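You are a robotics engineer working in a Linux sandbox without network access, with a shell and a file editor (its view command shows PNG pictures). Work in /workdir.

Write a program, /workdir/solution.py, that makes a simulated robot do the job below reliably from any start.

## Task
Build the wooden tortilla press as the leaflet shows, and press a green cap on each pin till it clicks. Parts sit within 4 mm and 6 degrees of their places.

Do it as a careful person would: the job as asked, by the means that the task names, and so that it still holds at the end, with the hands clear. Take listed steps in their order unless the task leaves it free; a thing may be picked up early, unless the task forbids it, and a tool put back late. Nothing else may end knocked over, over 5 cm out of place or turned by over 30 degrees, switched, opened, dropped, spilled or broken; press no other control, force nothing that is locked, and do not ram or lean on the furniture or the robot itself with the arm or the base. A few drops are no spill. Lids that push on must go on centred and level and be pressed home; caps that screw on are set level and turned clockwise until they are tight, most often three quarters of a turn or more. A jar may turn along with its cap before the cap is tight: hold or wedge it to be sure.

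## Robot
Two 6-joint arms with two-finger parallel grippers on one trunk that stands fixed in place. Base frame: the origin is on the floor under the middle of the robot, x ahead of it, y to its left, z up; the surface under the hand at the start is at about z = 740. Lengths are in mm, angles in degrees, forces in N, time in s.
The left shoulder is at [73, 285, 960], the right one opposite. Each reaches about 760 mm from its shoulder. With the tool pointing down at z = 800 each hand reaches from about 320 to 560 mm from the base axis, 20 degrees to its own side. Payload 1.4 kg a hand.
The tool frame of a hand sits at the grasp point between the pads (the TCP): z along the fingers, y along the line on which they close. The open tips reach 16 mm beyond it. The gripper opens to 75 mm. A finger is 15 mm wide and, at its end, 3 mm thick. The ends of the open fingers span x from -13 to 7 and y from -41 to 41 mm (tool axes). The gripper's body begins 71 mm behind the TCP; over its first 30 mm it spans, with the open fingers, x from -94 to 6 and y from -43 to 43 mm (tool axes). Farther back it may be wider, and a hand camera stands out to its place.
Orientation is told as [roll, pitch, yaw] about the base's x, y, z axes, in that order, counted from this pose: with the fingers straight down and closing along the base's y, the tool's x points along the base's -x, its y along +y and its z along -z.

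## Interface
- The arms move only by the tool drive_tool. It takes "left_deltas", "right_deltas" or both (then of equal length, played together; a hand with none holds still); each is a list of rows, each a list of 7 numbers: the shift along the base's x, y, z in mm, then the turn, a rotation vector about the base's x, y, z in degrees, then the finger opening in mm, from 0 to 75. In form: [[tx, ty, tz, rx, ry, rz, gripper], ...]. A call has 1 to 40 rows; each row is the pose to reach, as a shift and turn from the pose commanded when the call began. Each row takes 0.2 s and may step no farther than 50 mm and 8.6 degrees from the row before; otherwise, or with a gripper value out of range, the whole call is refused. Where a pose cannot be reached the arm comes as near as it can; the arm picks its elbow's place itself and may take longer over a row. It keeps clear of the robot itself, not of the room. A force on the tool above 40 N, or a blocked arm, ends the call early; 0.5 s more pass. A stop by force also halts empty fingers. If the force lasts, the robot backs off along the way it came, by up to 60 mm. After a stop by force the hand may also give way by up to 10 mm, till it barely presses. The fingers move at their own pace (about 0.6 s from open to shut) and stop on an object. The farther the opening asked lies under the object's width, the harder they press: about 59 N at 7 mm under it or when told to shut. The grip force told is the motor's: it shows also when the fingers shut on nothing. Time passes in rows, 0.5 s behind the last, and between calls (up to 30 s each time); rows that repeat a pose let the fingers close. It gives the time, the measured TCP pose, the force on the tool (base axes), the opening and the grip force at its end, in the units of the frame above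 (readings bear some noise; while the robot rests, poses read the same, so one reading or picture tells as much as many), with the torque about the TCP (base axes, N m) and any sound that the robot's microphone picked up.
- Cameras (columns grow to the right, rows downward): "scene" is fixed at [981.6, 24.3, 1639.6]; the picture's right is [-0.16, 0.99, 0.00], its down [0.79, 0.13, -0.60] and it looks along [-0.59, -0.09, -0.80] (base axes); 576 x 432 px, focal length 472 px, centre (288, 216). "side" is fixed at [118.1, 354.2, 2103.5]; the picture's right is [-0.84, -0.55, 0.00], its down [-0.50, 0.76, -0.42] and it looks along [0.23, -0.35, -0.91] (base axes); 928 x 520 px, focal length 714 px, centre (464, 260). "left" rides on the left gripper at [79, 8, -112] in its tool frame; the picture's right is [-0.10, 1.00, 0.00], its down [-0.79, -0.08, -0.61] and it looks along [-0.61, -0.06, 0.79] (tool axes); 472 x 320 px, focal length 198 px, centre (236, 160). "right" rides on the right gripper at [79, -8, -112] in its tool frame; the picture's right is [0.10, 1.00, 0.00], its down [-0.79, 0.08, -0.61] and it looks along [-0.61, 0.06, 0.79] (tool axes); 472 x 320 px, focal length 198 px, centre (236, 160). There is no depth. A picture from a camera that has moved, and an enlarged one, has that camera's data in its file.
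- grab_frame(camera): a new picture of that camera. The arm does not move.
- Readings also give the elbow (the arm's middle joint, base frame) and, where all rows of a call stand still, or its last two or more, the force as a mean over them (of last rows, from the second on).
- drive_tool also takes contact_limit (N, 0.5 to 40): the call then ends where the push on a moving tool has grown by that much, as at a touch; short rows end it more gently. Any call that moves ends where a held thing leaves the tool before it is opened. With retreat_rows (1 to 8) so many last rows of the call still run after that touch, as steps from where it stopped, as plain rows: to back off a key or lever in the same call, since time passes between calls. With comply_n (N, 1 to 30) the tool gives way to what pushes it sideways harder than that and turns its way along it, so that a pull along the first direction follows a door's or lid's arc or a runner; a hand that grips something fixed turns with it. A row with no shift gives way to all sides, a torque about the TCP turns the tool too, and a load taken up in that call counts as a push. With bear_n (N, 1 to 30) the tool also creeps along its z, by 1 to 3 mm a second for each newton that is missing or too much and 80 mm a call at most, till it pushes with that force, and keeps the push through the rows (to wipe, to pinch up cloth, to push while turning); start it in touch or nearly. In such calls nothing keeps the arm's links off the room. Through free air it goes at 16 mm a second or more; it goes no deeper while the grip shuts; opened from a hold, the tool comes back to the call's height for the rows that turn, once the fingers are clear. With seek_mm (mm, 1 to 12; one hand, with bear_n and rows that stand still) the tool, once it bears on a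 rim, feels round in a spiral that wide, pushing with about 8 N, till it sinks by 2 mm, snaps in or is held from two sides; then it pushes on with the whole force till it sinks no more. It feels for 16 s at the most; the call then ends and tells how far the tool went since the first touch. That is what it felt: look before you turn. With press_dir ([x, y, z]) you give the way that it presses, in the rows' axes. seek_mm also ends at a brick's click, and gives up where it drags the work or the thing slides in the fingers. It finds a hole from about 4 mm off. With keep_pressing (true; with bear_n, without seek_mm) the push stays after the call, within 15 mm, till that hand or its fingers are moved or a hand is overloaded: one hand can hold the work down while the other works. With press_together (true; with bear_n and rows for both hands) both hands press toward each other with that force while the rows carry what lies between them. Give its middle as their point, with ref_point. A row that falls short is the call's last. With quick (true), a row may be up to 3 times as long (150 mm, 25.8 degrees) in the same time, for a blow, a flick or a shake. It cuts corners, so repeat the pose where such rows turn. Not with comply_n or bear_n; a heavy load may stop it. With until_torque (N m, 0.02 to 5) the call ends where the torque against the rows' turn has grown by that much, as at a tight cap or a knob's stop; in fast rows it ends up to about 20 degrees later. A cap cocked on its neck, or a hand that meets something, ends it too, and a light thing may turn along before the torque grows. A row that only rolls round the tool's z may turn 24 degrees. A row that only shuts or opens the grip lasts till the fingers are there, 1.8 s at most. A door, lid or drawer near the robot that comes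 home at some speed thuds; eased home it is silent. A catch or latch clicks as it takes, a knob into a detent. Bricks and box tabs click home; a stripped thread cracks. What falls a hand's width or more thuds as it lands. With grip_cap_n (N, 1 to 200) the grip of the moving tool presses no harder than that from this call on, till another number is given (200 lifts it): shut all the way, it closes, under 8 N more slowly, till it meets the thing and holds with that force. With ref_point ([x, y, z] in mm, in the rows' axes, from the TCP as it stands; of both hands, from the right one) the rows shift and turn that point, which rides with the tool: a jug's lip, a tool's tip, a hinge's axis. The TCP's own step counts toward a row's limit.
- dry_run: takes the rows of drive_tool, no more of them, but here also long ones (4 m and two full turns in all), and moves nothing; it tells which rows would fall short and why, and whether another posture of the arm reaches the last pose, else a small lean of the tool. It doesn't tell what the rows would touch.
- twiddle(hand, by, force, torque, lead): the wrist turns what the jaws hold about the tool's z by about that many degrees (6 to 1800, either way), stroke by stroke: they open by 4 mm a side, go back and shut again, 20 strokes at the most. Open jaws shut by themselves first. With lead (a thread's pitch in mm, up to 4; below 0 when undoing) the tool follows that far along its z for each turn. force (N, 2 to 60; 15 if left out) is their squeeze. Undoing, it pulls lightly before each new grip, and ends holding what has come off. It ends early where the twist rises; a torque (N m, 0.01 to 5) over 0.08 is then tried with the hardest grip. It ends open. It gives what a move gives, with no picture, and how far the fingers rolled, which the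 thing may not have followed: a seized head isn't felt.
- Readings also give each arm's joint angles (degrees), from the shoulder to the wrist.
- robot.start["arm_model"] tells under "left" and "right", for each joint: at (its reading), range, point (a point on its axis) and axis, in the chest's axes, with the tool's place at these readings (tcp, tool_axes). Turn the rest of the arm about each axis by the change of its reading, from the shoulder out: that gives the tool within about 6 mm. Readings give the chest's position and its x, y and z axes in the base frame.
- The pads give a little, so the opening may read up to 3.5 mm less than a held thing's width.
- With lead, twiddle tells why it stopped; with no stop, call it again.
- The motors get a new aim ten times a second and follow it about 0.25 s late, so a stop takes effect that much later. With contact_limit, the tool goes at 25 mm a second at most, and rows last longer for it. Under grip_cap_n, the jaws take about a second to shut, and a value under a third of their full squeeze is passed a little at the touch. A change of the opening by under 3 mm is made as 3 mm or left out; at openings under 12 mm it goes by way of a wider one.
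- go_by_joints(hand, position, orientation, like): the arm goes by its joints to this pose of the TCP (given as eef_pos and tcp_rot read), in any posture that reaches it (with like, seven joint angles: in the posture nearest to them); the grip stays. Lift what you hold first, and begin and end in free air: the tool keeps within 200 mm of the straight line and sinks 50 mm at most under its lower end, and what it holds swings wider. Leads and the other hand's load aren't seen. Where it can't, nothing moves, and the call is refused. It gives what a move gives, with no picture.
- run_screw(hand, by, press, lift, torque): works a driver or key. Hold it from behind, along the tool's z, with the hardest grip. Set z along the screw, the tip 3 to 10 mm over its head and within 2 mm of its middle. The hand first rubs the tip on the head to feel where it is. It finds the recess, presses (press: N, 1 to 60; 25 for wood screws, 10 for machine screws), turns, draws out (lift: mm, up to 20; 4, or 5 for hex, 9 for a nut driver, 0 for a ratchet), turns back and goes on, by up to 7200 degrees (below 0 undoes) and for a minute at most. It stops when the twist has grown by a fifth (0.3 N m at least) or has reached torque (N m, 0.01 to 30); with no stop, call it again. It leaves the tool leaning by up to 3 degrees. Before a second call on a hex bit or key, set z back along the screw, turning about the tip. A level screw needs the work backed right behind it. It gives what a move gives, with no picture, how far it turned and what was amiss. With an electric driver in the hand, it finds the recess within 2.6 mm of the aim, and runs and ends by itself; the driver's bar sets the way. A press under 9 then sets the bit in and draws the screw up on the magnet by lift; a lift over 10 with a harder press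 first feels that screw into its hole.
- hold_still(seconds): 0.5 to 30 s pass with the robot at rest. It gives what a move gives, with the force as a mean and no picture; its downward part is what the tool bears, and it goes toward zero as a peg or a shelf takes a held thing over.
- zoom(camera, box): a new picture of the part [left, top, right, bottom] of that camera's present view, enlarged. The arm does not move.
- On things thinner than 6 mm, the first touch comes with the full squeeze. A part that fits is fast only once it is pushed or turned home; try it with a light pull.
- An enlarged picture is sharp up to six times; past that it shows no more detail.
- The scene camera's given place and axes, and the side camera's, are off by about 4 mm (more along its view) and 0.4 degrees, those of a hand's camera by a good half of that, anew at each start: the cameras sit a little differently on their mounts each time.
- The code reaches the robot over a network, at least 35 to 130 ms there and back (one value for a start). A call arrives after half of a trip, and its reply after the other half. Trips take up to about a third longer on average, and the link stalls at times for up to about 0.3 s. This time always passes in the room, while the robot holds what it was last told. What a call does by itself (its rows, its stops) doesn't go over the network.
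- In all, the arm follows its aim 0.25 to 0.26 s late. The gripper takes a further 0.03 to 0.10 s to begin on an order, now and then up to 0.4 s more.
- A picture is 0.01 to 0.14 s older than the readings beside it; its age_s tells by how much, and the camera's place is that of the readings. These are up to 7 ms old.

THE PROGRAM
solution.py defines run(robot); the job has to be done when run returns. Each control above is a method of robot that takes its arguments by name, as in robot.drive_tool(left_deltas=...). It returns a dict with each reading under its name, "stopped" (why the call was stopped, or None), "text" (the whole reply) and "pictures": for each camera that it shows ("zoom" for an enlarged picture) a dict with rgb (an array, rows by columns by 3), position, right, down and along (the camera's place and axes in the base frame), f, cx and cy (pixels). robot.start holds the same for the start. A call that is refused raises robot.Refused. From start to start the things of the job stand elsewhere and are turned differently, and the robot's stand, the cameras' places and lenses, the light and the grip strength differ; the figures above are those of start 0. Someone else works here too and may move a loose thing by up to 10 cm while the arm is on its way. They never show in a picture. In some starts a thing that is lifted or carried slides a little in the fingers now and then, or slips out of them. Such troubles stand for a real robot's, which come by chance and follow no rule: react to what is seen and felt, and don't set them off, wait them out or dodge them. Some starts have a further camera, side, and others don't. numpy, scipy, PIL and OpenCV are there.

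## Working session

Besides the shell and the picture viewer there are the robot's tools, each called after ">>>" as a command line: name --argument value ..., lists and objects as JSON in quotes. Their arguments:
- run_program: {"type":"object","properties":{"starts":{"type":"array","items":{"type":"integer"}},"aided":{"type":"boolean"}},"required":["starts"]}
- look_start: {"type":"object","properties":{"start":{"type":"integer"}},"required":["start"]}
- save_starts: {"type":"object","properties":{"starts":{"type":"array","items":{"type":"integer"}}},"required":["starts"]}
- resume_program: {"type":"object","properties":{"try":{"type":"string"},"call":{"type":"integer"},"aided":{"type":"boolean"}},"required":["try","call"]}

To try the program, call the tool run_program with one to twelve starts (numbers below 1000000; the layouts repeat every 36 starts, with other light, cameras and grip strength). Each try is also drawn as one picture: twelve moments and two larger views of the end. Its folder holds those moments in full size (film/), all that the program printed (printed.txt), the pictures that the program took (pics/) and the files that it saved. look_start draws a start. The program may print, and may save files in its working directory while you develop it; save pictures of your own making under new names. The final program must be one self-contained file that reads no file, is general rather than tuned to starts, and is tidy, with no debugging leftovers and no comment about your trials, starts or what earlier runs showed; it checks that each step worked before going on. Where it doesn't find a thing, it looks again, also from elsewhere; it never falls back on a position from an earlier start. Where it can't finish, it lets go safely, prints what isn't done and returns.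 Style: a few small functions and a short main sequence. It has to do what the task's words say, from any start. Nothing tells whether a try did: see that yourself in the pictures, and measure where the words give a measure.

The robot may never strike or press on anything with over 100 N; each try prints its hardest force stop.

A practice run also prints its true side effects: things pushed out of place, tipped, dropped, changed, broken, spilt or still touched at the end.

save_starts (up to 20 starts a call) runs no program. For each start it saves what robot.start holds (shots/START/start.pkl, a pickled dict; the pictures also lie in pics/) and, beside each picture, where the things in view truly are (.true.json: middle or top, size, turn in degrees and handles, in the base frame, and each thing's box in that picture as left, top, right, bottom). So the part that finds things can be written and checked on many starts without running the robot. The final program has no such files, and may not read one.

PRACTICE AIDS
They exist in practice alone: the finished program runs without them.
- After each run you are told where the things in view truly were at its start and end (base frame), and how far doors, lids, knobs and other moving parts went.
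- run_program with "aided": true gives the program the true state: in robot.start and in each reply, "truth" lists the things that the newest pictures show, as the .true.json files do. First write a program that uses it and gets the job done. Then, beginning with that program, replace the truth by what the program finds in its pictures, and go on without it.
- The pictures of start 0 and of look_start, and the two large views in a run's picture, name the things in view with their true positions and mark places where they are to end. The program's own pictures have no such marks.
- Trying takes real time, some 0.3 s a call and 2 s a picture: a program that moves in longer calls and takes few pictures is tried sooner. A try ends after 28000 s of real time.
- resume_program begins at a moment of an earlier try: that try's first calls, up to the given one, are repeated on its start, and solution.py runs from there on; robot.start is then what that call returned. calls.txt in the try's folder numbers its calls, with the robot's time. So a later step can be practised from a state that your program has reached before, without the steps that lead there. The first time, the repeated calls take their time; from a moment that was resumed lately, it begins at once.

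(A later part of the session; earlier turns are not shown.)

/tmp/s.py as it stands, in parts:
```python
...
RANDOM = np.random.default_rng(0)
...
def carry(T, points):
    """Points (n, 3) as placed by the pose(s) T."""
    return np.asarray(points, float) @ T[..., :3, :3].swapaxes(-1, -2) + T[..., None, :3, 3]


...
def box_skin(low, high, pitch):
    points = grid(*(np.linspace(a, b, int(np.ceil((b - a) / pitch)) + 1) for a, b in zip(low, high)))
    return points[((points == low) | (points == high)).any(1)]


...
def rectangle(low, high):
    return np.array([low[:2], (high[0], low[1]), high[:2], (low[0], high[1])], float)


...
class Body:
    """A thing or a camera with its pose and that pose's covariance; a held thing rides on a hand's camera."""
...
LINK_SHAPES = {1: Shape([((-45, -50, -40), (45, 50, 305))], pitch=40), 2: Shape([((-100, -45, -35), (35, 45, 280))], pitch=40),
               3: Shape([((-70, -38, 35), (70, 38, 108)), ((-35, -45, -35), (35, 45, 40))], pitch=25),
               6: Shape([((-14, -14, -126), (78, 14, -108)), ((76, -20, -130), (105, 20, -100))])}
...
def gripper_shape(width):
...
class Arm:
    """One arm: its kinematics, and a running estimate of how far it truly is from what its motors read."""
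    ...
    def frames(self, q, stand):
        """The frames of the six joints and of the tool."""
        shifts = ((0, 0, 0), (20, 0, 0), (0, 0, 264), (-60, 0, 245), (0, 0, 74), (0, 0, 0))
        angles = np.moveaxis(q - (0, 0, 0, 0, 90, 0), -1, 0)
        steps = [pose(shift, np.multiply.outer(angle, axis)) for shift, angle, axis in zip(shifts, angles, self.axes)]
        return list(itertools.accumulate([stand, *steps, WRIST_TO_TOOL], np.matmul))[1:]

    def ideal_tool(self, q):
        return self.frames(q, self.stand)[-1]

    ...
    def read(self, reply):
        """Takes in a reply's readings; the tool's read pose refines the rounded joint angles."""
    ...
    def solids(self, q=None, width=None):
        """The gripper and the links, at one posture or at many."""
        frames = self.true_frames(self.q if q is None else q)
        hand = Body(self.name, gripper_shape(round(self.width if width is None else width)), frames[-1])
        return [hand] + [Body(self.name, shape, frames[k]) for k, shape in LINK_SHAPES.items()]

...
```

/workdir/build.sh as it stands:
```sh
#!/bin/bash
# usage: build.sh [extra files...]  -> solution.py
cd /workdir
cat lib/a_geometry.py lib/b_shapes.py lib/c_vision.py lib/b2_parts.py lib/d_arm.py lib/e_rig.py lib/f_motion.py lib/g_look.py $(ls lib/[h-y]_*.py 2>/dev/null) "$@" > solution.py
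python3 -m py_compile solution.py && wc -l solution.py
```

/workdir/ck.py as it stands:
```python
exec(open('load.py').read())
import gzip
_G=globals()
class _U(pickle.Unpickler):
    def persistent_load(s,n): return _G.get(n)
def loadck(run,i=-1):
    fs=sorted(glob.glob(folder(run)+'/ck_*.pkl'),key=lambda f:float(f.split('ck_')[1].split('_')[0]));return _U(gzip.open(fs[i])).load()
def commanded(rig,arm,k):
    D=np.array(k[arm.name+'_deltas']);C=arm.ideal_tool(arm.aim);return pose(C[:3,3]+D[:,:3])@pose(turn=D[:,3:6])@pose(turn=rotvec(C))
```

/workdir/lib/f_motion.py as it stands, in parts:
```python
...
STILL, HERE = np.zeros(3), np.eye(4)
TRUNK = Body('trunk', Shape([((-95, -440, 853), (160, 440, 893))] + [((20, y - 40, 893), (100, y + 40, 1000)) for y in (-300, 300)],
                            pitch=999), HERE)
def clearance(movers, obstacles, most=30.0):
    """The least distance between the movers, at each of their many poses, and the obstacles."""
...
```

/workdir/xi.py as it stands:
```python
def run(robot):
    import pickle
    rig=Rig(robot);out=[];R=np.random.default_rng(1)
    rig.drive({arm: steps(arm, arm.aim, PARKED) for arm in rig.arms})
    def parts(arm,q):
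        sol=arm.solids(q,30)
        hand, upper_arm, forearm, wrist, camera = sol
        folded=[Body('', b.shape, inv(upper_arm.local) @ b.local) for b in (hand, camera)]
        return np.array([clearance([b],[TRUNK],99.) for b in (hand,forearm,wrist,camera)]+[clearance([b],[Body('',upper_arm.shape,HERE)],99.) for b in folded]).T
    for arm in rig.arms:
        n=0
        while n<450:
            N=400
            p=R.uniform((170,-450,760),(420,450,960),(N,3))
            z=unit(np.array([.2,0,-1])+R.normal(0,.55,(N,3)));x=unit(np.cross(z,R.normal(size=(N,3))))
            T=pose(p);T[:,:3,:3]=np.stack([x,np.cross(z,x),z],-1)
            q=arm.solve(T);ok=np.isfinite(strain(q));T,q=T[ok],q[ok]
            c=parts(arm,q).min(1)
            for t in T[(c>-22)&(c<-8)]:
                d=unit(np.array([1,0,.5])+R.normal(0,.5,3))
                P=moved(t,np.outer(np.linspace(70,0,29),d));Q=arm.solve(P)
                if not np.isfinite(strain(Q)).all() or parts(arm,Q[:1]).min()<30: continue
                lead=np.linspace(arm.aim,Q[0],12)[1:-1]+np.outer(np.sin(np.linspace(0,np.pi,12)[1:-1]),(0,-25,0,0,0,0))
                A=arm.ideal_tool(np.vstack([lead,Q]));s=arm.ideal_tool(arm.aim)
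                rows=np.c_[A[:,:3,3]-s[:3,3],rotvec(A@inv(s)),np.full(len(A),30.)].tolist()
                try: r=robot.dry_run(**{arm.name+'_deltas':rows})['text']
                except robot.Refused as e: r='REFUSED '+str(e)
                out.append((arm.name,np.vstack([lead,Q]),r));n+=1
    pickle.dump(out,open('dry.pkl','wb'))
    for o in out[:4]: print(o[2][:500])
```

>>> run_program --starts '[21]' --aided true

```text
start 21: the program ran to its end; ended at 68 s after 905 calls; force stops 0; side effects: none; picture: runs/032_start21/film.png
truly, at the start (base frame, mm): short post middle [579.0, -172.0, 759.0], turned 92.0 degrees; short post middle [517.0, -303.0, 789.0], turned -67.0 degrees; tall post middle [243.0, -200.0, 802.0], turned -90.0 degrees; tall post middle [395.0, -294.0, 802.0], turned -132.0 degrees; press lid middle [530.0, 335.0, 775.0], turned -102.0 degrees; press lever middle [287.0, 126.0, 764.0], turned -90.0 degrees; hinge pin middle [385.0, -155.0, 762.0], turned -90.0 degrees; hinge pin middle [385.0, -225.0, 762.0], turned -90.0 degrees; pin cap middle [286.0, -155.0, 762.0], turned -90.0 degrees; pin cap middle [286.0, -225.0, 762.0], turned -90.0 degrees; tortilla press work board middle [377.0, 55.0, 753.0], turned -90.0 degrees; press bed middle [442.0, 55.0, 766.0], turned -90.0 degrees; folded teal t-shirt middle [363.0, -518.0, 771.0], turned -89.0 degrees; folded white t-shirt middle [361.0, -515.0, 750.0], turned -91.0 degrees; leaflet middle [696.0, -19.0, 873.0], turned -88.0 degrees
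truly, at the end (base frame, mm): short post middle [579.0, -172.0, 759.0], turned 92.0 degrees; short post middle [517.0, -303.0, 789.0], turned -67.0 degrees; tall post middle [243.0, -200.0, 802.0], turned -90.0 degrees; tall post middle [395.0, -294.0, 802.0], turned -132.0 degrees; press lid middle [530.0, 335.0, 775.0], turned -102.0 degrees; press lever middle [287.0, 126.0, 764.0], turned -90.0 degrees; hinge pin middle [385.0, -155.0, 762.0], turned -90.0 degrees; hinge pin middle [385.0, -225.0, 762.0], turned -90.0 degrees; pin cap middle [286.0, -155.0, 762.0], turned -90.0 degrees; pin cap middle [286.0, -225.0, 762.0], turned -90.0 degrees; folded teal t-shirt middle [363.0, -518.0, 771.0], turned -89.0 degrees; folded white t-shirt middle [361.0, -515.0, 750.0], turned -91.0 degrees; yellow t-shirt middle [610.0, -501.0, 768.0], its own corners (two of the hem, then the upper outer ends) [[547.0, -483.0, 742.0], [575.0, -570.0, 742.0], [606.0, -597.0, 741.0], [566.0, -419.0, 741.0]], the middle of its top edge [709.0, -522.0, 742.0], 20% lying open
every row is in reach
left hand would fall short: row 29, 30, 31, 32, 33, 34, 35, 36, 37, 38, 39 (row 29: the arm would meet the robot's body; short by 4.0 mm and 0.0 degrees; no clear posture reaches the last pose from here; it does with the tool turned by [-5.0, 14.0, -4.0] degrees about the base axes)
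every row is in reach
every row is in reach
```

```bash
cd /workdir && cat > t34.py <<'E'
exec(open('ck.py').read())
import re,collections
D=pickle.load(open('runs/032_start21/dry.pkl','rb'));S=pickle.load(open('shots/0/start.pkl','rb'));A={h:Arm(h,S) for h in('left','right')}
def parts(arm,q):
    hand, upper_arm, forearm, wrist, camera = arm.solids(q,30)
    folded=[Body('', b.shape, inv(upper_arm.local) @ b.local) for b in (hand, camera)]
    return np.array([clearance([b],[TRUNK],99.) for b in (hand,forearm,wrist,camera)]+[clearance([b],[Body('',upper_arm.shape,HERE)],99.) for b in folded]).T
print(collections.Counter(re.sub(r'\d+','',(re.search(r'\(row \d+: ([^;)]*)',r) or re.search('(.*)',r))[1]) for _,_,r in D))
names='hand fore wrist cam handU camU'.split();B=[];F=[]
for h,Q,r in D:
    m=re.search(r'\(row (\d+): the arm would meet the robot.s body; short by ([\d.]+)',r)
    if m and int(m[1])>11:
        k=int(m[1])-1;B.append((h,Q[k],float(m[2]),parts(A[h],Q[k:k+1])[0]));F.append((h,Q[k-3]))
    elif 'every' in r: F.append((h,Q[-1]))
pickle.dump((B,F),open('cache/body.pkl','wb'))
C=np.array([b[3] for b in B]);CF=np.array([parts(A[h],q[None])[0] for h,q in F])
for j,n in enumerate(names):
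    s=C.argmin(1)==j;f=CF.argmin(1)==j
    print(n,'blocked',s.sum(),np.percentile(C[s,j],[0,10,50,90,100]) if s.any() else '','free',f.sum(),np.percentile(CF[f,j],[0,10,50,90]) if f.any() else '')
print(np.percentile([b[2] for b in B],[0,50,90,100]))
E
python3 t34.py
```

```text
Counter({'every row is in reach': 481, "the arm would meet the robot's body": 372, 'joint  at its end ( is at the shoulder': 38, "the arm can't take that pose from this posture": 6, 'the arm would meet the other arm': 4, 'the arm is stretched': 3})
hand blocked 234 [-17.6   -9.21  -0.62   7.92  21.08] free 319 [-19.6  -12.19   1.9   13.02]
fore blocked 5 [-12.42 -12.16  -9.25  -6.36  -5.81] free 54 [-17.95 -15.36  -9.79  -8.12]
wrist blocked 15 [-18.96 -16.21  -9.42   2.68  10.09] free 69 [-19.52 -17.44 -11.36  -4.19]
cam blocked 65 [-19.97 -16.97  -8.12  -1.01   4.88] free 292 [-19.97 -17.96 -11.46  -1.6 ]
handU blocked 22 [-13.32 -10.72  -3.45   0.84   4.47] free 26 [-12.13  -7.52   0.27   5.18]
camU blocked 31 [-20.33 -17.06 -13.04  -6.62   6.18] free 93 [-21.61 -16.39 -10.52  -5.12]
[3. 4. 5. 6.]
```

```bash
cd /workdir && cat > t35.py <<'E'
exec(open('ck.py').read())
import re
from scipy.optimize import least_squares
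D=pickle.load(open('runs/032_start21/dry.pkl','rb'));S=pickle.load(open('shots/0/start.pkl','rb'));A={h:Arm(h,S) for h in('left','right')}
B=[];F=[]
for h,Q,r in D:
    m=re.search(r'\(row (\d+): the arm would meet the robot.s body; short by ([\d.]+)',r)
    if m and int(m[1])>12:
        k=int(m[1])-1;B.append((h,Q[k]));F.append((h,Q[k-4]))
    elif 'every' in r: F.append((h,Q[-1]))
def fr(L): return np.array([A[h].frames(q,A[h].stand) for h,q in L])
FB,FF=fr(B),fr(F);pickle.dump((B,F,FB,FF),open('cache/body.pkl','wb'))
im=np.full((900,1500,3),255,np.uint8)
pts={'cam':(6,(79,0,-112)),'body':(6,(-80,0,-72)),'bodymid':(6,(-44,0,-90)),'wrist':(4,(0,0,0)),'j4':(3,(0,0,0)),'tcp':(6,(0,0,0))}
for n,(name,(k,p)) in enumerate(pts.items()):
    ox,oy=n%3*500,n//3*450
    cv2.putText(im,name,(ox+10,oy+20),0,.7,(0,0,0))
    px=lambda x,z:(int(ox+x*1.2),int(oy+440-(z-740)*1.2))
    cv2.rectangle(im,px(0,853),px(160,893),(0,0,0))
    for G,c in((FF,(0,160,0)),(FB,(0,0,255))):
        for P in carry(G[:,k],[p])[:,0]:
            if 0<P[0]<410 and P[2]<1100: cv2.circle(im,px(P[0],P[2]),2,c,-1)
cv2.imwrite('m.png',im);print(len(B),len(F))
E
python3 t35.py
```

```text
372 853
```

View /workdir/m.png

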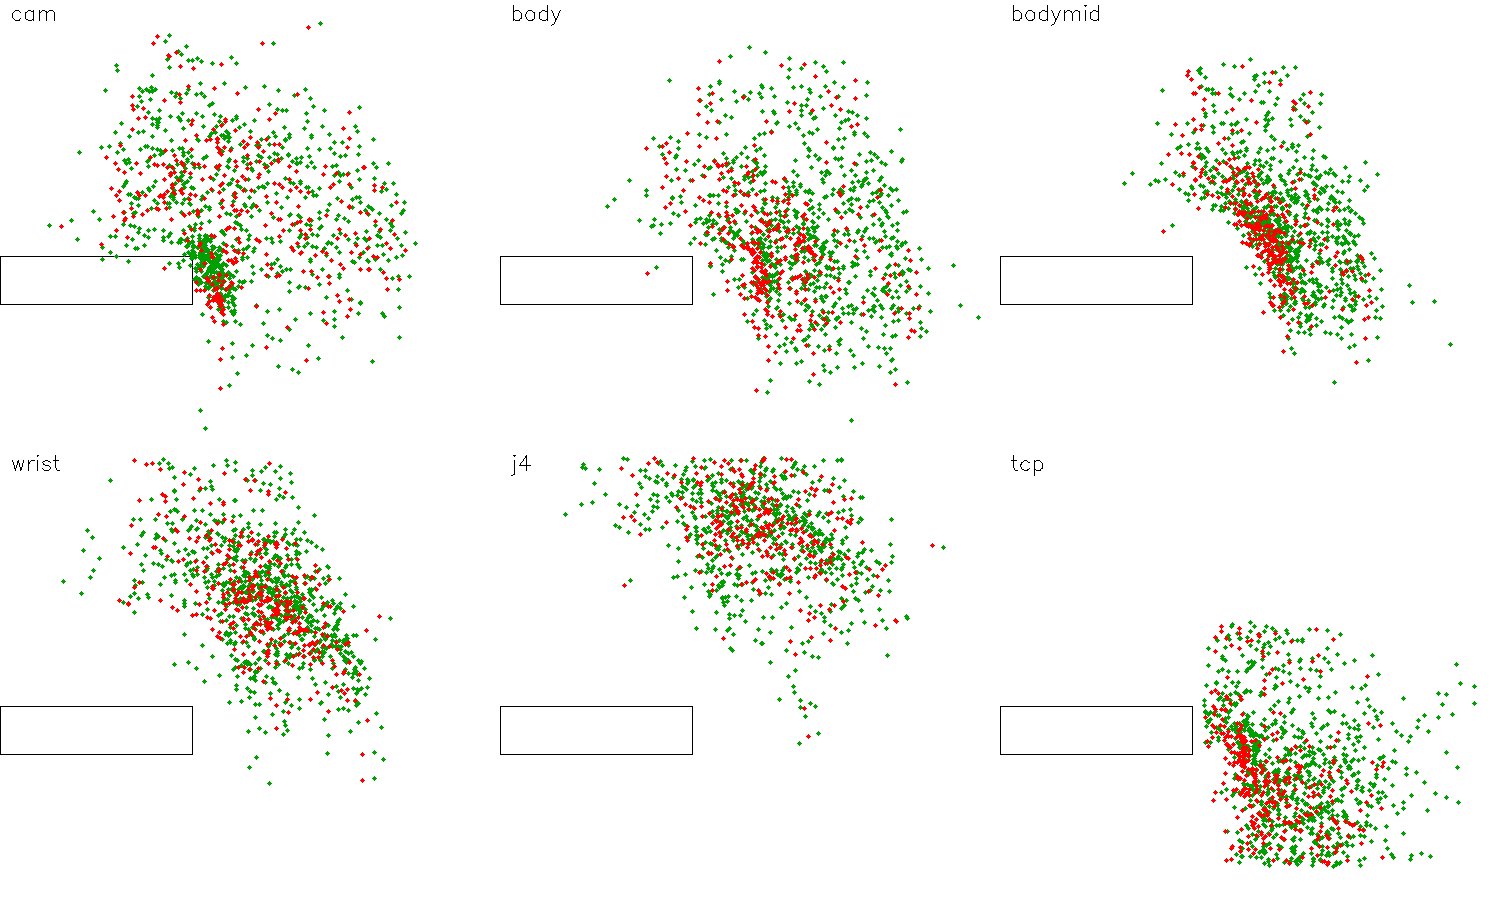

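```bash
cd /workdir && cat > t36.py <<'E'
exec(open('ck.py').read())
from scipy.optimize import minimize
B,F,FB,FF=pickle.load(open('cache/body.pkl','rb'))
FR=np.concatenate([FB,FF]);y=np.r_[np.ones(len(B)),np.zeros(len(F))]
def skin(boxes,p=8): return np.unique(np.vstack([box_skin(*np.array(b,float),p) for b in boxes]),axis=0)
G=gripper_shape(30).boxes
groups={'fing':(6,skin(G[2:],12)),'body':(6,skin(G[:1])),'motor':(6,skin(G[1:2])),'stalk':(6,skin(LINK_SHAPES[6].boxes[:1])),'cam':(6,skin(LINK_SHAPES[6].boxes[1:])),'wrist':(3,skin(LINK_SHAPES[3].boxes,12)),'fore':(2,skin(LINK_SHAPES[2].boxes,20))}
W={n:carry(FR[:,k],p).astype(np.float32) for n,(k,p) in groups.items()}
def sd(P,lo,hi):
    d=np.maximum(np.float32(lo)-P,P-np.float32(hi));return (norm(np.maximum(d,0),axis=-1)+np.minimum(d.max(-1),0)).min(1)
other=np.array([np.min([sd(W[n],(20,s*300-40,893),(100,s*300+40,1000)) for s in(-1,1)],0) for n in W]).min(0)
up=np.array([sd(carry(inv(FR[:,1])@FR[:,6],groups[n][1]).astype(np.float32),(-45,-50,-40),(45,50,305)) for n in('body','motor','cam')]).min(0)
far=(other>45)&(up>45);print(far.sum(),y[far].sum())
W={n:w[far] for n,w in W.items()};yy=y[far]
def model(p): return np.array([sd(W[n],(-95,-440,p[2]),(p[0],440,p[1]))-p[3+i] for i,n in enumerate(W)])
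def loss(p):
    d=model(p).min(0);pr=.01+.98/(1+np.exp(np.clip(d/2,-40,40)));return -(yy*np.log(pr)+(1-yy)*np.log(1-pr)).sum()+((p[3:]-p[3:].mean())**2).sum()/200
r=minimize(loss,np.r_[150,875,855,[15]*7],method='Powell',options=dict(maxfev=900,xtol=.05,ftol=1e-3));p=r.x
print(dict(zip(['xf','zt','zb']+list(W),p.round(1))),r.fun)
M=model(p);d=M.min(0)
for i,n in enumerate(W):
    s=M.argmin(0)==i
    if s.any(): print(n,(s&(yy==1)).sum(),np.percentile(d[s&(yy==1)],[0,10,50,90,100]) if (s&(yy==1)).any() else '',(s&(yy==0)).sum(),np.percentile(d[s&(yy==0)],[0,10,50]) if (s&(yy==0)).any() else '')
E
time python3 t36.py
```

```text
692 215.0
{'xf': np.float64(20.1), 'zt': np.float64(879.8), 'zb': np.float64(855.0), 'fing': np.float64(14.9), 'body': np.float64(14.8), 'motor': np.float64(14.8), 'stalk': np.float64(14.8), 'cam': np.float64(14.2), 'wrist': np.float64(14.7), 'fore': np.float64(14.9)} 993.2617851642699
fing 12 [ 90.64 109.44 126.66 144.98 146.46] 20 [ 89.35  99.16 118.44]
body 78 [ 71.97 102.23 123.45 134.43 146.93] 111 [ 25.2   88.89 124.06]
motor 1 [107.32 107.32 107.32 107.32 107.32] 1 [116.91 116.91 116.91]
cam 73 [  3.74  51.1  105.67 120.94 130.84] 228 [  0.07  59.96 105.99]
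wrist 32 [ 50.56  81.23 108.56 124.33 130.83] 61 [ 36.8   69.66 111.82]
fore 19 [ 31.34  83.61 107.17 117.44 124.42] 56 [ 37.36  79.52 104.45]
real	0m24.518s
user	0m24.023s
sys	0m0.178s
```

```bash
cd /workdir && python3 - <<'E'
s=open('t36.py').read()
a=s.index('def loss');b=s.index("print(dict")
s=s[:a]+'''from scipy.optimize import least_squares
def res(p):
    d=model(p).min(0);return np.r_[np.where(yy==1,d+3,np.minimum(d,0)),(p[3:]-p[3:].mean())*.1,(p[3:].mean()-15)*.05]
best=None
for zt,zb in((875,855),(890,850),(865,845)):
    r=least_squares(res,np.r_[150,zt,zb,[12]*7],loss='soft_l1',f_scale=2,diff_step=2e-3,max_nfev=40);print(r.cost,r.x)
    if best is None or r.cost<best.cost: best=r
r=best;p=r.x;r.fun=r.cost
'''+s[b:]
open('t36.py','w').write(s)
E
time python3 t36.py
```

```text
692 215.0
551.9515749478447 [211.7  874.64 875.23   1.4    1.44   1.66   1.12   0.75   1.37   0.98]
490.0602297693495 [183.4  850.74 871.69  12.46  12.62  12.26  12.31  10.9    9.28  11.73]
490.36424242571456 [190.56 871.43 851.09  -7.64  -7.66  -7.72  -8.02  -9.53  -9.55  -8.35]
{'xf': np.float64(183.4), 'zt': np.float64(850.7), 'zb': np.float64(871.7), 'fing': np.float64(12.5), 'body': np.float64(12.6), 'motor': np.float64(12.3), 'stalk': np.float64(12.3), 'cam': np.float64(10.9), 'wrist': np.float64(9.3), 'fore': np.float64(11.7)} 490.0602297693495
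fing 93 [-1.98 -1.96 -1.71 -0.92  4.46] 167 [-1.96 -1.83 -0.7 ]
body 78 [-2.15 -2.1  -1.87 -0.91  5.47] 98 [-2.14 -2.03 -1.45]
motor 4 [-0.75 -0.59  0.01  0.54  0.67] 18 [-1.7  -1.47  1.08]
stalk 31 [-1.8  -1.73 -1.62 -0.68  4.09] 50 [-1.81 -1.67 -1.1 ]
cam 7 [-0.42 -0.4  -0.31  0.16  0.51] 118 [-0.43 -0.38  0.28]
wrist 1 [1.45 1.45 1.45 1.45 1.45] 17 [1.25 1.3  2.39]
fore 1 [-0.8 -0.8 -0.8 -0.8 -0.8] 9 [-1.03 -0.69  3.64]
real	2m4.113s
user	2m2.804s
sys	0m0.196s
```

```bash
cd /workdir && python3 - <<'E'
s=open('t36.py').read()
s=s[:s.index('def model')]+'''
FRf=FR[far]
im=np.full((900,1500,3),255,np.uint8)
M=np.array([sd(W[n],(-95,-440,853),(160,440,873)) for n in W]);names=list(W)
for j,n in enumerate(names[:6]):
    ox,oy=j%3*500,j//3*450;cv2.putText(im,n,(ox+10,oy+20),0,.7,(0,0,0));cv2.line(im,(ox,oy+350),(ox+490,oy+350),(0,0,0))
    for i in np.flatnonzero(M.argmin(0)==j):
        P=W[n][i];d=np.maximum(np.float32((-95,-440,853))-P,P-np.float32((160,440,873)));k=norm(np.maximum(d,0),axis=1).argmin()
        cv2.circle(im,(int(ox+250+P[k,1]/2),int(oy+350-M[j,i]*6)),2,(0,0,255) if yy[i] else (0,160,0),-1)
cv2.imwrite('m.png',im)
'''
exec(s)
E
```

```text
692 215.0
```

View /workdir/m.png

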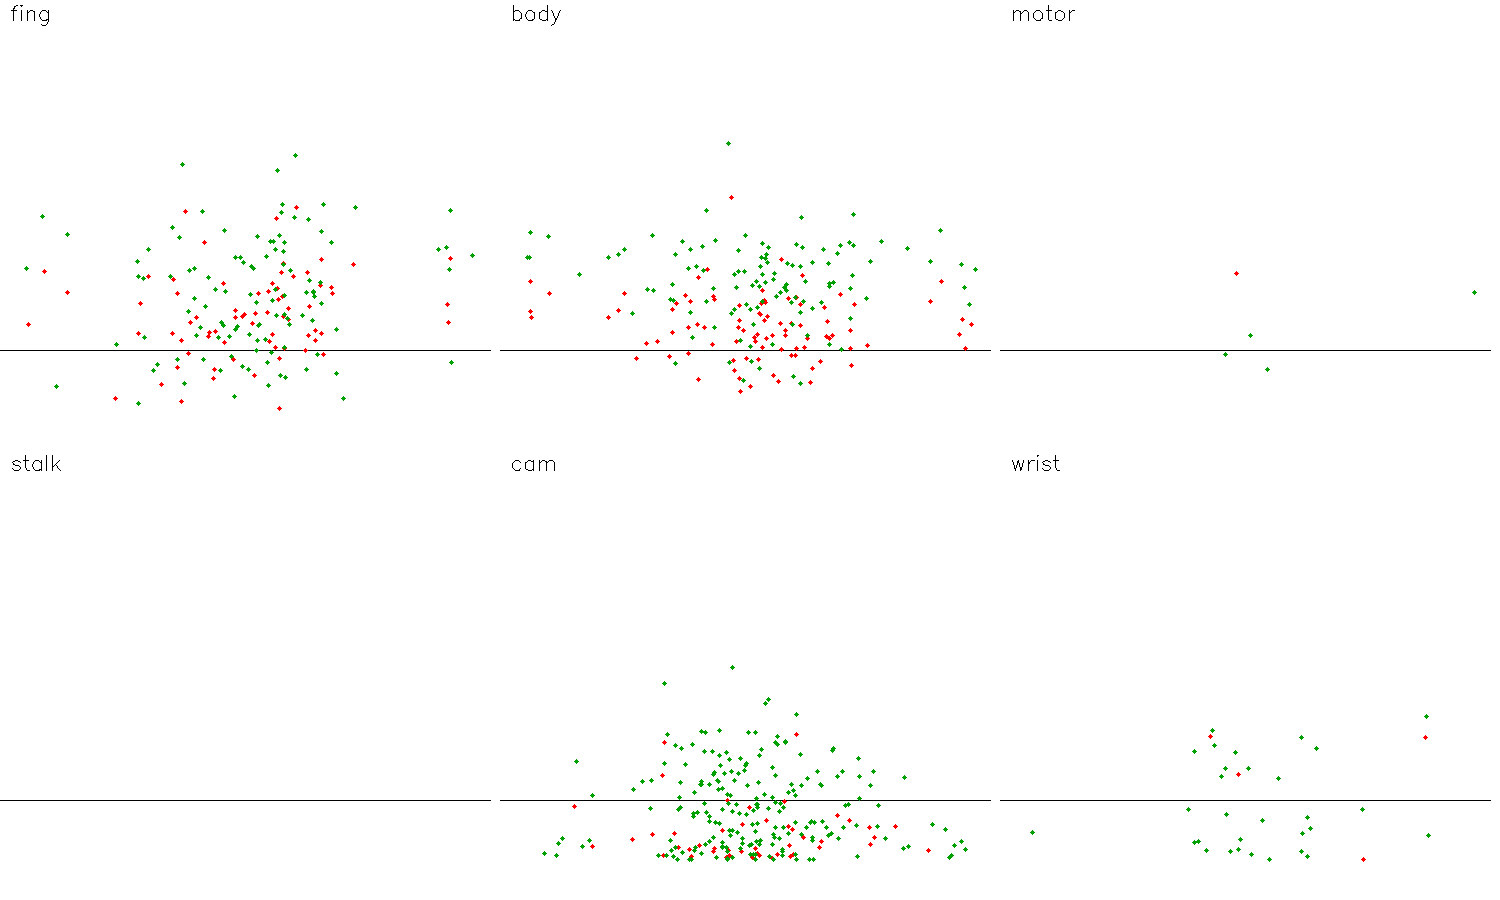

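```bash
cd /workdir && cat > t37.py <<'E'
exec(open('ck.py').read())
B,F,FB,FF=pickle.load(open('cache/body.pkl','rb'))
FR=np.concatenate([FB,FF]);y=np.r_[np.ones(len(B)),np.zeros(len(F))];H=[h for h,q in B+F];Q=np.array([q for h,q in B+F])
def sd(P,lo,hi):
    d=np.maximum(np.array(lo)-P,P-np.array(hi));return norm(np.maximum(d,0),axis=-1)+np.minimum(d.max(-1),0)
# who is near what
hand=gripper_shape(30).skin;wr=LINK_SHAPES[3].skin;fo=LINK_SHAPES[2].skin
P={'hand':carry(FR[:,6],hand),'wrist':carry(FR[:,3],wr),'fore':carry(FR[:,2],fo)}
C={}
for n,p in P.items():
    C[n+'-plate']=sd(p,(-95,-440,853),(160,440,873)).min(1)
    C[n+'-shoulder']=np.min([sd(p,(20,s*300-40,873),(100,s*300+40,1000)).min(1) for s in(-1,1)],0)
    C[n+'-pole']=sd(p,(-40,-30,873),(30,30,1500)).min(1)
C['hand-upper']=sd(carry(inv(FR[:,1])@FR[:,6],hand),(-45,-50,-40),(45,50,305)).min(1)
M=np.array(list(C.values()));names=list(C)
for j,n in enumerate(names):
    s=M.argmin(0)==j;b=s&(y==1);f=s&(y==0)
    if s.any(): print(n,b.sum(),np.percentile(M[j,b],[0,10,50,90,100]) if b.any() else '',f.sum(),np.percentile(M[j,f],[0,10,50]) if f.any() else '')
for i in np.flatnonzero((y==1)&(M.min(0)>22)): print(H[i],Q[i],FR[i,4,:3,3],FR[i,6,:3,3],names[M[:,i].argmin()],M[:,i].min().round())
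E
python3 t37.py | cut -c1-170 | head -60
```

```text
hand-plate 281 [-9.55 -1.54  5.75 15.31 72.81] 498 [-8.86  0.5  14.5 ]
wrist-plate 28 [-8.46  2.56 29.63 52.59 67.31] 132 [-8.6  -3.84 26.22]
wrist-shoulder 6 [-18.96 -11.51  26.76  70.4   71.2 ] 11 [-12.84 -12.28  46.68]
wrist-pole 0  1 [-3.16 -3.16 -3.16]
fore-plate 12 [-9.25  5.82 41.85 61.71 69.32] 33 [-8.86 -2.83 10.88]
fore-shoulder 10 [-12.42 -11.84  -0.73  59.88  63.61] 107 [-17.95 -12.82   8.78]
fore-pole 3 [17.31 23.29 47.19 50.86 51.78] 12 [-21.78  -8.32  29.41]
hand-upper 32 [-13.32 -10.43  -1.67  59.73  70.47] 59 [-12.13  -3.67  12.4 ]
left [ 50.31   3.48 144.63   0.72 126.05  18.91] [222.68 104.01 983.88] [313.59 129.67 840.11] wrist-plate 46.0
left [-53.71 -27.34 144.89  40.22  75.42 -12.71] [ 161.64  438.41 1065.91] [200.91 436.96 898.43] hand-plate 31.0
left [ 54.   -22.74 137.64  54.31 127.57  14.76] [ 165.38  154.93 1082.07] [230.94 222.11 937.91] wrist-shoulder 71.0
left [ -7.72 -24.31 141.67  44.39 114.11   4.82] [ 238.01  324.14 1070.99] [235.63 388.98 911.67] hand-plate 73.0
left [ 52.51  21.82 123.08  47.42 118.45 105.62] [237.89  68.06 966.86] [256.64 112.58 801.76] hand-plate 28.0
left [64.19 55.46 73.89 15.25 77.62 47.12] [ 281.07 -157.19  940.4 ] [ 249.21 -245.54  796.28] fore-plate 57.0
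left [-30.83 -17.76 148.31  31.99  75.25  -3.74] [ 220.42  395.76 1027.12] [246.34 365.16 859.84] hand-plate 45.0
left [ 39.02  31.13 119.73  76.68 119.79 106.16] [272.56 127.76 951.23] [213.12 235.05 830.61] hand-plate 27.0
left [61.22 54.7  82.34 18.72 52.01 38.55] [ 289.5  -117.85  906.68] [ 188.3  -191.12  788.44] hand-plate 24.0
left [-27.94   0.42 155.76   0.97  63.88 -48.23] [240.68 395.82 955.91] [293.5  374.32 793.62] wrist-plate 30.0
left [ 22.38   8.16 153.12  13.73  96.28  75.42] [244.35 224.08 934.83] [238.63 200.32 764.55] hand-plate 23.0
left [  4.47 -46.75 149.73  37.46  57.28 -20.26] [ 186.67  290.09 1087.29] [243.02 208.38 946.79] wrist-shoulder 51.0
left [ 11.62  29.23 148.28 -22.8   25.    27.26] [305.97 249.43 881.32] [261.04  96.1  817.58] fore-plate 39.0
left [ 17.62   9.51 144.07  43.7  150.72   8.48] [254.79 238.14 957.  ] [233.51 393.76 886.86] hand-plate 42.0
left [ 41.87  25.04 131.32   3.66  76.89  30.41] [291.02  92.96 929.25] [264.74  36.74 768.82] fore-plate 62.0
left [ 10.03  -4.28 141.41  46.5   81.65  -8.98] [ 263.11  264.08 1010.66] [207.04 256.37 848.21] hand-plate 32.0
left [ 11.15 -31.2  136.58  59.68 105.11  13.15] [ 211.54  270.13 1107.21] [218.74 303.05 938.52] hand-upper 57.0
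left [-58.52 -22.22 138.13  55.45  56.41   0.89] [ 152.89  451.68 1078.14] [219.95 383.94 934.94] hand-plate 62.0
left [ 58.81  31.45 111.7   15.64  97.72  23.77] [256.49 -24.62 956.18] [272.46 -41.78 785.77] wrist-plate 45.0
left [ 58.57  19.38 131.02   3.6  121.49  95.29] [223.36  32.73 959.16] [305.17  -6.17 812.92] wrist-plate 26.0
left [ 61.05  58.23  79.47  78.41  93.14 -44.47] [258.5  -58.84 898.37] [234.23  67.44 784.1 ] hand-plate 25.0
left [ 63.14  48.22  83.2   50.2  122.84  42.29] [257.98 -90.92 944.83] [299.56 -28.44 790.04] wrist-plate 51.0
left [ 62.07  27.17 114.08   4.42 106.67  27.21] [239.13 -37.88 980.23] [292.71 -78.26 821.83] wrist-plate 48.0
left [ -2.79  21.91 152.46 -16.04  38.34  15.76] [289.29 311.16 898.22] [291.27 173.25 795.42] fore-plate 51.0
left [-16.5   22.01 146.21   4.58  54.84   2.9 ] [287.23 367.3  903.76] [289.32 266.14 764.63] wrist-plate 52.0
left [ 67.35  33.82 103.38   6.01 128.82  64.13] [222.42 -89.22 981.05] [ 319.86 -132.08  845.91] wrist-plate 41.0
left [-30.78  -6.76 145.01  36.75  54.52  -4.33] [ 234.63  404.02 1005.62] [255.38 307.18 864.97] hand-plate 50.0
left [ 54.74  25.82 129.72 -11.31  96.79  81.15] [252.96  27.04 939.4 ] [288.04 -63.29 797.27] wrist-plate 37.0
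left [ 29.67  -7.63 140.54  46.42  99.68   1.2 ] [ 239.11  197.98 1024.8 ] [215.95 242.32 860.21] hand-plate 32.0
left [ 69.48  71.66  44.91  13.   106.03  69.38] [ 261.04 -237.2   940.02] [ 309.78 -349.33  819.01] fore-plate 38.0
left [ 56.43  38.19 103.7   44.84 101.98  98.69] [266.22 -10.76 938.23] [252.03  -3.91 766.93] hand-plate 41.0
left [ 17.16  -3.11 143.09  40.44  86.36   0.94] [ 259.36  238.45 1000.56] [212.84 241.01 834.97] hand-plate 36.0
left [ 32.34 -38.2  152.44  28.2   74.89  -6.92] [ 186.63  219.82 1062.94] [220.32 153.22 907.96] fore-shoulder 37.0
right [  1.1  -33.19 147.6   32.85  57.74   0.24] [ 223.37 -296.87 1072.08] [ 260.65 -207.23  930.08] fore-shoulder 64.0
right [ 51.93  25.23 123.08  10.72  93.26  30.11] [268.92 -33.29 952.76] [274.03  -6.37 782.93] wrist-plate 52.0
right [65.21 64.93 60.84 12.75 89.64 64.04] [287.29 192.05 921.87] [290.51 295.82 784.71] fore-plate 51.0
right [-14.41 -38.68 147.85  35.27  92.43  18.6 ] [ 204.46 -337.13 1082.12] [ 267.26 -346.07  922.22] fore-shoulder 59.0
right [ 13.18  18.61 144.77   5.67  65.65   3.58] [ 299.4  -243.94  919.95] [ 269.03 -178.06  763.97] fore-plate 69.0
right [ 50.22  29.97 120.89  17.    96.08  75.32] [277.01 -39.39 931.56] [273.88  -4.52 763.14] wrist-plate 50.0
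right [-18.66 -25.16 153.25  25.44  29.93   0.44] [ 221.62 -354.58 1028.81] [ 265.4  -217.07  935.19] fore-shoulder 35.0
right [ 60.15  30.83 124.4  -54.35  59.43  33.24] [251.67  34.01 975.4 ] [220.83 191.93 914.56] fore-plate 45.0
right [-13.68 -34.74 145.65  39.74  99.9   20.87] [ 211.7  -336.92 1081.06] [ 253.08 -360.51  915.76] hand-upper 61.0
right [ 59.9   43.42 105.4  -19.62  88.87  62.17] [279.14  78.08 926.44] [300.46 198.96 805.93] fore-plate 29.0
right [ 42.66  22.89 127.52  26.51 110.46  47.47] [280.48 -96.81 945.89] [ 284.03 -131.26  777.39] wrist-plate 57.0
right [ 59.83  42.18  92.04  54.77 119.28  62.26] [262.58  48.53 954.69] [280.48 -14.92 795.81] wrist-plate 67.0
right [ 61.25  10.37 146.06 -35.08 127.6   50.2 ] [196.43 -51.3  980.59] [317.45  14.01 877.24] wrist-plate 30.0
right [ 76.5   55.82  58.2   52.6  149.93 109.51] [177.57 189.81 991.41] [307.08 201.8  878.83] fore-pole 47.0
right [ 34.95  10.27 142.74   7.85 107.51  45.66] [ 269.8  -153.36  958.76] [ 302.61 -154.84  789.91] wrist-plate 53.0
right [ 17.34 -10.82 145.76  36.77  99.76  -4.21] [ 247.96 -241.31 1015.5 ] [ 238.35 -277.18  847.53] hand-plate 46.0
right [ 35.96 -41.17 139.28  54.25  99.84  -5.93] [ 166.47 -222.75 1118.01] [ 215.66 -227.71  953.24] hand-upper 61.0
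right [ 68.14  55.83  74.67  26.43 103.65 110.19] [243.48 157.25 926.71] [272.88 232.87 775.02] wrist-plate 29.0
right [ 75.48  37.92  86.36  59.03 163.88  94.8 ] [ 163.86  100.98 1006.02] [306.39  62.61 917.67] fore-pole 52.0
```

```bash
cd /workdir && cat > t38.py <<'E'
exec(open('ck.py').read())
import re
D=pickle.load(open('runs/032_start21/dry.pkl','rb'));S=pickle.load(open('shots/0/start.pkl','rb'));A={h:Arm(h,S) for h in('left','right')}
n=0
for h,Q,r in D:
    m=re.search(r'\(row (\d+): the arm would meet the robot.s body; short by ([\d.]+)',r)
    if m and int(m[1])>12:
        k=int(m[1])-1
        if any(norm(Q[k]-q)<.1 for q in ([64.19,55.46,73.89,15.25,77.62,47.12],[-7.72,-24.31,141.67,44.39,114.11,4.82],[13.18,18.61,144.77,5.67,65.65,3.58],[42.66,22.89,127.52,26.51,110.46,47.47],[50.31,3.48,144.63,0.72,126.05,18.91])):
            print(h,Q[k],r[:260]);sol=A[h].solids(Q[k:k+1],30);print('  cam',carry(A[h].ideal_tool(Q[k]),[(79,0,-112)]),[round(float(clearance([b],[TRUNK],99.)[0])) for b in sol])
E
python3 t38.py
```

```text
left [ 50.31   3.48 144.63   0.72 126.05  18.91] left hand would fall short: row 29, 30, 31, 32, 33, 34, 35, 36, 37, 38, 39 (row 29: the arm would meet the robot's body; short by 4.0 mm and 0.0 degrees; no clear posture reaches the last pose from here; it does with the tool turned by [-5.0, 14.0, -4.0] degre
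  cam [[181.15 153.62 866.01]] [55, -27, 43, 26, -7]
left [ -7.72 -24.31 141.67  44.39 114.11   4.82] left hand would fall short: row 36, 37, 38, 39 (row 36: the arm would meet the robot's body; short by 5.0 mm and 0.0 degrees; no clear posture reaches the last pose from here; it does with the tool turned by [-14.0, -3.0, -5.0] degrees about the base axes)
  cam [[137.63 323.41 981.54]] [52, -21, 62, 63, 3]
left [64.19 55.46 73.89 15.25 77.62 47.12] left hand would fall short: row 36, 37, 38, 39 (row 36: the arm would meet the robot's body; short by 4.0 mm and 0.0 degrees; no clear posture reaches the last pose from here; it does with the tool turned by [-6.0, 11.0, -9.0] degrees about the base axes)
  cam [[ 170.14 -156.73  864.43]] [57, -27, 37, 52, -18]
right [ 13.18  18.61 144.77   5.67  65.65   3.58] right hand would fall short: row 34, 35, 36, 37, 38, 39 (row 34: the arm would meet the robot's body; short by 3.0 mm and 0.0 degrees; no clear posture reaches the last pose from here; it does with the tool turned by [-13.0, 8.0, 3.0] degrees about the base ax
  cam [[ 183.92 -240.81  851.16]] [82, -25, 39, 57, -7]
right [ 42.66  22.89 127.52  26.51 110.46  47.47] right hand would fall short: row 30, 31, 32, 33, 34, 35, 36, 37, 38, 39 (row 30: the arm would meet the robot's body; short by 5.0 mm and 0.0 degrees; no clear posture reaches the last pose from here; it does with the tool turned by [-9.0, 11.0, -5.0] degrees 
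  cam [[ 177.99 -101.57  859.  ]] [86, -22, 49, 44, -14]
```

```bash
cd /workdir && cat > t39.py <<'E'
exec(open('ck.py').read())
from scipy.optimize import least_squares
B,F,FB,FF=pickle.load(open('cache/body.pkl','rb'))
FR=np.concatenate([FB,FF]);y=np.r_[np.ones(len(B)),np.zeros(len(F))]
def sd(P,lo,hi):
    d=np.maximum(np.array(lo)-P,P-np.array(hi));return norm(np.maximum(d,0),axis=-1)+np.minimum(d.max(-1),0)
hand=gripper_shape(30).skin
camP=carry(FR[:,6],LINK_SHAPES[6].skin);handP=carry(FR[:,6],hand)
# samples where only the camera is near, and only the plate
rest=np.min([sd(p,(-95,-440,853),(160,440,893)).min(1) for p in(handP,carry(FR[:,3],LINK_SHAPES[3].skin),carry(FR[:,2],LINK_SHAPES[2].skin))],0)
c=carry(FR[:,6],[(79,0,-112)])[:,0];s=(rest>25)&(c[:,2]<930)&(c[:,0]<215)
print(s.sum(),y[s].sum())
def model(p): return sd(carry(FR[s,6],p[3:].reshape(-1,4)[:,:3]),(-95,-440,p[2]),(p[0],440,p[1]))-p[3:].reshape(-1,4)[:,3]
for K in(1,2,3):
  best=None
  for t in range(8):
    p0=np.r_[155,872,853,(np.array([(79,0,-112,20),(40,0,-117,20),(90,0,-112,20)])[:K]+RANDOM.normal(0,8,(K,4))).ravel()]
    def res(p):
        d=model(p).min(1);return np.r_[np.where(y[s]==1,d+3,np.minimum(d,0)),(p-p0)*.02]
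    r=least_squares(res,p0,loss='soft_l1',f_scale=1)
    if best is None or r.cost<best.cost: best=r
  d=model(best.x).min(1);print(K,round(best.cost,1),best.x.round(1),np.percentile(d[y[s]==1],[0,10,50,90,100]),np.percentile(d[y[s]==0],[0,3,10]))
E
time python3 t39.py
```

```text
218 21.0
1 34.3 [ 163.8  871.   848.9   97.6    6.3 -129.4    1.3] [-5.07 -4.44 -2.36  2.78  7.69] [-3.99 -0.17  2.22]
2 34.5 [ 163.8  871.   848.9   97.6    6.3 -129.4    1.3   44.8  -18.1 -116.5   25.2] [-5.07 -4.44 -2.36  2.78  7.69] [-3.99 -0.17  1.88]
3 21.4 [ 165.4  872.1  840.    87.2   26.  -113.    -5.1   38.9   -6.2 -128.4   22.1   98.     6.5 -129.6   -0.6] [-5.13 -3.97 -2.72 -1.12  3.81] [-3.08  0.11  2.02]
real	0m3.560s
user	0m3.502s
sys	0m0.188s
```

```bash
cd /workdir && python3 - <<'E'
s=open('xi.py').read()
s=s.replace('default_rng(1)','default_rng(2)').replace('n<450','n<600')
s=s.replace("c=parts(arm,q).min(1)\n","C=parts(arm,q);c=C.min(1);w=C.argmin(1);pick=RANDOM.random(len(c))<np.array([.25,1,1,.6,1,1])[w]\n")
s=s.replace("T[(c>-22)&(c<-8)]","T[(c>-19)&(c<-5)&pick]").replace("np.linspace(70,0,29)","np.linspace(45,-25,29)").replace(".min()<30",".min()<17")
open('xi.py','w').write(s)
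E
./build.sh xi.py && echo "def note(*a): pass" >> solution.py
```

```text
1794 solution.py
```

>>> run_program --starts '[21]' --aided true

```text
start 21: the program ran to its end; ended at 87 s after 1202 calls; force stops 0; side effects: none; picture: runs/033_start21/film.png
truly, at the start (base frame, mm): short post middle [579.0, -172.0, 759.0], turned 92.0 degrees; short post middle [517.0, -303.0, 789.0], turned -67.0 degrees; tall post middle [243.0, -200.0, 802.0], turned -90.0 degrees; tall post middle [395.0, -294.0, 802.0], turned -132.0 degrees; press lid middle [530.0, 335.0, 775.0], turned -102.0 degrees; press lever middle [287.0, 126.0, 764.0], turned -90.0 degrees; hinge pin middle [385.0, -155.0, 762.0], turned -90.0 degrees; hinge pin middle [385.0, -225.0, 762.0], turned -90.0 degrees; pin cap middle [286.0, -155.0, 762.0], turned -90.0 degrees; pin cap middle [286.0, -225.0, 762.0], turned -90.0 degrees; tortilla press work board middle [377.0, 55.0, 753.0], turned -90.0 degrees; press bed middle [442.0, 55.0, 766.0], turned -90.0 degrees; folded teal t-shirt middle [363.0, -518.0, 771.0], turned -89.0 degrees; folded white t-shirt middle [361.0, -515.0, 750.0], turned -91.0 degrees; leaflet middle [696.0, -19.0, 873.0], turned -88.0 degrees
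truly, at the end (base frame, mm): short post middle [579.0, -172.0, 759.0], turned 92.0 degrees; short post middle [517.0, -303.0, 789.0], turned -67.0 degrees; tall post middle [243.0, -200.0, 802.0], turned -90.0 degrees; tall post middle [395.0, -294.0, 802.0], turned -132.0 degrees; press lid middle [530.0, 335.0, 775.0], turned -102.0 degrees; press lever middle [287.0, 126.0, 764.0], turned -90.0 degrees; hinge pin middle [385.0, -155.0, 762.0], turned -90.0 degrees; hinge pin middle [385.0, -225.0, 762.0], turned -90.0 degrees; pin cap middle [286.0, -155.0, 762.0], turned -90.0 degrees; pin cap middle [286.0, -225.0, 762.0], turned -90.0 degrees; folded teal t-shirt middle [363.0, -518.0, 771.0], turned -89.0 degrees; folded white t-shirt middle [361.0, -515.0, 750.0], turned -91.0 degrees; yellow t-shirt middle [610.0, -501.0, 768.0], its own corners (two of the hem, then the upper outer ends) [[547.0, -483.0, 742.0], [575.0, -570.0, 742.0], [606.0, -597.0, 741.0], [566.0, -419.0, 741.0]], the middle of its top edge [709.0, -522.0, 742.0], 20% lying open
left hand would fall short: row 11, 12, 13, 14, 15, 16, 17, 18, 19, 20, 21, 22, 23, 24, 25, 26, 27, 28, 29, 30, 31, 32, 33, 34, 35, 36, 37, 38, 39 (row 11: joint 6 at its end (1 is at the shoulder); short by 37.0 mm and 141.0 degrees; no clear posture reaches the last pose from here; it does with the tool turned by [-4.0, 14.0, 3.0] degrees about the base axes)
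left hand would fall short: row 20, 21, 22, 23, 24, 25, 26, 27, 28, 29, 30, 31, 32, 33, 34, 35, 36, 37, 38, 39 (row 20: the arm would meet the robot's body; short by 4.0 mm and 0.0 degrees; no clear posture reaches the last pose from here; it does with the tool turned by [14.0, 26.0, 4.0] degrees about the base axes)
left hand would fall short: row 35, 36, 37, 38, 39 (row 35: the arm would meet the robot's body; short by 5.0 mm and 0.0 degrees; no clear posture reaches the last pose from here; it does with the tool turned by [-4.0, 14.0, -3.0] degrees about the base axes)
left hand would fall short: row 30, 31, 32, 33, 34, 35, 36, 37, 38, 39 (row 30: the arm would meet the robot's body; short by 5.0 mm and 0.0 degrees; no clear posture reaches the last pose from here; it does with the tool turned by [-2.0, 15.0, 3.0] degrees about the base axes)
```

```bash
cd /workdir && cat > t40.py <<'E'
exec(open('ck.py').read())
import re
S=pickle.load(open('shots/0/start.pkl','rb'));A={h:Arm(h,S) for h in('left','right')}
D=sum([pickle.load(open(f'runs/{r}_start21/dry.pkl','rb')) for r in('032','033')],[])
B=[];F=[]
for h,Q,r in D:
    m=re.search(r'\(row (\d+): the arm would meet the robot.s body; short by ([\d.]+) mm and ([\d.]+)',r)
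    if m and int(m[1])>13 and float(m[2])<7:
        k=int(m[1])-1;step=norm((A[h].ideal_tool(Q[k])-A[h].ideal_tool(Q[k-1]))[:3,3]);t=k-float(m[2])/step
        B.append((h,np.array([np.interp(t,range(len(Q)),j) for j in Q.T])))
    elif 'every' in r: F.append((h,Q[-1]))
# mirrored into the right arm's joints: both arms read alike
a=A['right'];QB=np.array([q for h,q in B]);QF=np.array([q for h,q in F])
pickle.dump((QB,QF),open('cache/body2.pkl','wb'));print(len(B),len(F))
def sd(P,lo,hi):
    d=np.maximum(np.array(lo)-P,P-np.array(hi));return norm(np.maximum(d,0),axis=-1)+np.minimum(d.max(-1),0)
def skin(boxes,p=8): return np.unique(np.vstack([box_skin(*np.array(b,float),p) for b in boxes]),axis=0)
G=gripper_shape(30).boxes
groups={'fing':(6,skin(G[2:],12)),'body':(6,skin(G[:1])),'motor':(6,skin(G[1:2])),'cam':(6,skin(LINK_SHAPES[6].boxes)),'wrist':(3,skin(LINK_SHAPES[3].boxes,12)),'fore':(2,skin(LINK_SHAPES[2].boxes,20))}
def table(Q):
    FR=np.array(a.frames(Q,a.stand)).swapaxes(0,1);C={}
    for n,(k,p) in groups.items():
        P=carry(FR[:,k],p)
        C[n+'-plate']=sd(P,(-95,-440,850),(160,440,872)).min(1)
        C[n+'-shoulder']=np.min([sd(P,(20,s*300-40,873),(100,s*300+40,1000)).min(1) for s in(-1,1)],0)
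        if k==6: C[n+'-upper']=sd(carry(inv(FR[:,1])@FR[:,6],p),(-45,-50,-40),(45,50,305)).min(1)
    return C
CB,CF=table(QB),table(QF);M=np.array(list(CB.values()));MF=np.array(list(CF.values()))
for j,n in enumerate(CB):
    s=M.argmin(0)==j;f=MF.argmin(0)==j
    if s.any(): print(n,s.sum(),np.percentile(M[j,s],[0,10,50,90,100]),f.sum(),np.percentile(MF[j,f],[0,10]) if f.any() else '')
E
python3 t40.py
```

```text
1088 911
fing-plate 206 [-10.97  -1.51   8.7   17.42  25.81] 80 [-10.98  -8.08]
fing-upper 6 [ 0.38  1.03  5.15  9.3  10.13] 0 
body-plate 259 [-10.09  -0.12   7.23  12.64  28.07] 22 [-9.83 -4.7 ]
body-upper 90 [-17.56  -9.69  -2.48   7.1    9.22] 6 [-16.54 -15.82]
motor-plate 6 [-7.59 -2.81  3.55 12.71 16.4 ] 8 [-7.06 -4.76]
cam-plate 204 [-10.98 -10.64  -6.69   2.41  20.8 ] 426 [-11.   -10.82]
cam-shoulder 2 [-5.62 -5.11 -3.03 -0.96 -0.44] 1 [-11. -11.]
cam-upper 215 [-28.25 -21.92 -11.22  -4.42  15.86] 125 [-30.35 -24.16]
wrist-plate 75 [-10.95  -9.39   0.46  10.59  19.74] 132 [-10.98 -10.73]
wrist-shoulder 2 [-16.84 -15.44  -9.84  -4.24  -2.84] 4 [-22.26 -20.48]
fore-plate 8 [-10.21  -9.94  -6.12   3.3    3.39] 47 [-10.73  -9.96]
fore-shoulder 15 [-9.76 -7.37 -2.09  7.44  8.56] 60 [-20.3  -15.91]
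```

```bash
cd /workdir && cat > t41.py <<'E'
s=open('t40.py').read();exec(s[:s.index('def table')])
def FRs(Q): return np.array(a.frames(Q,a.stand)).swapaxes(0,1)
FB,FF=FRs(QB),FRs(QF)
im=np.full((1000,1600,3),255,np.uint8)
def rect(px,a,b): cv2.rectangle(im,px(*a),px(*b),(0,0,0))
# all skin points of free postures near the plate: where the plate cannot be
for col,names in enumerate((['fing'],['body'],['cam'],['wrist'])):
    ox=col*400
    pxz=lambda x,z:(int(ox+(x-90)*3),int(400-(z-810)*3));pxy=lambda x,y:(int(ox+(x-90)*3),int(720-y*.55))
    for n in names:
        k,p=groups[n];P=carry(FF[:,k],p).reshape(-1,3);P=P[(P[:,0]>90)&(P[:,0]<220)&(P[:,2]>812)&(P[:,2]<930)]
        for q in P[np.abs(P[:,1])<230]: im[pxz(q[0],q[2])[::-1]]=(0,160,0)
        for q in P[(P[:,2]>853)&(P[:,2]<870)&(np.abs(P[:,1])<500)]: im[pxy(q[0],q[1])[::-1]]=(0,160,0)
    rect(pxz,(92,850),(160,872));rect(pxy,(92,-440),(160,440));cv2.putText(im,names[0],(ox+10,20),0,.7,(0,0,0))
cv2.imwrite('m.png',im)
E
python3 t41.py
```

```text
1088 911
```

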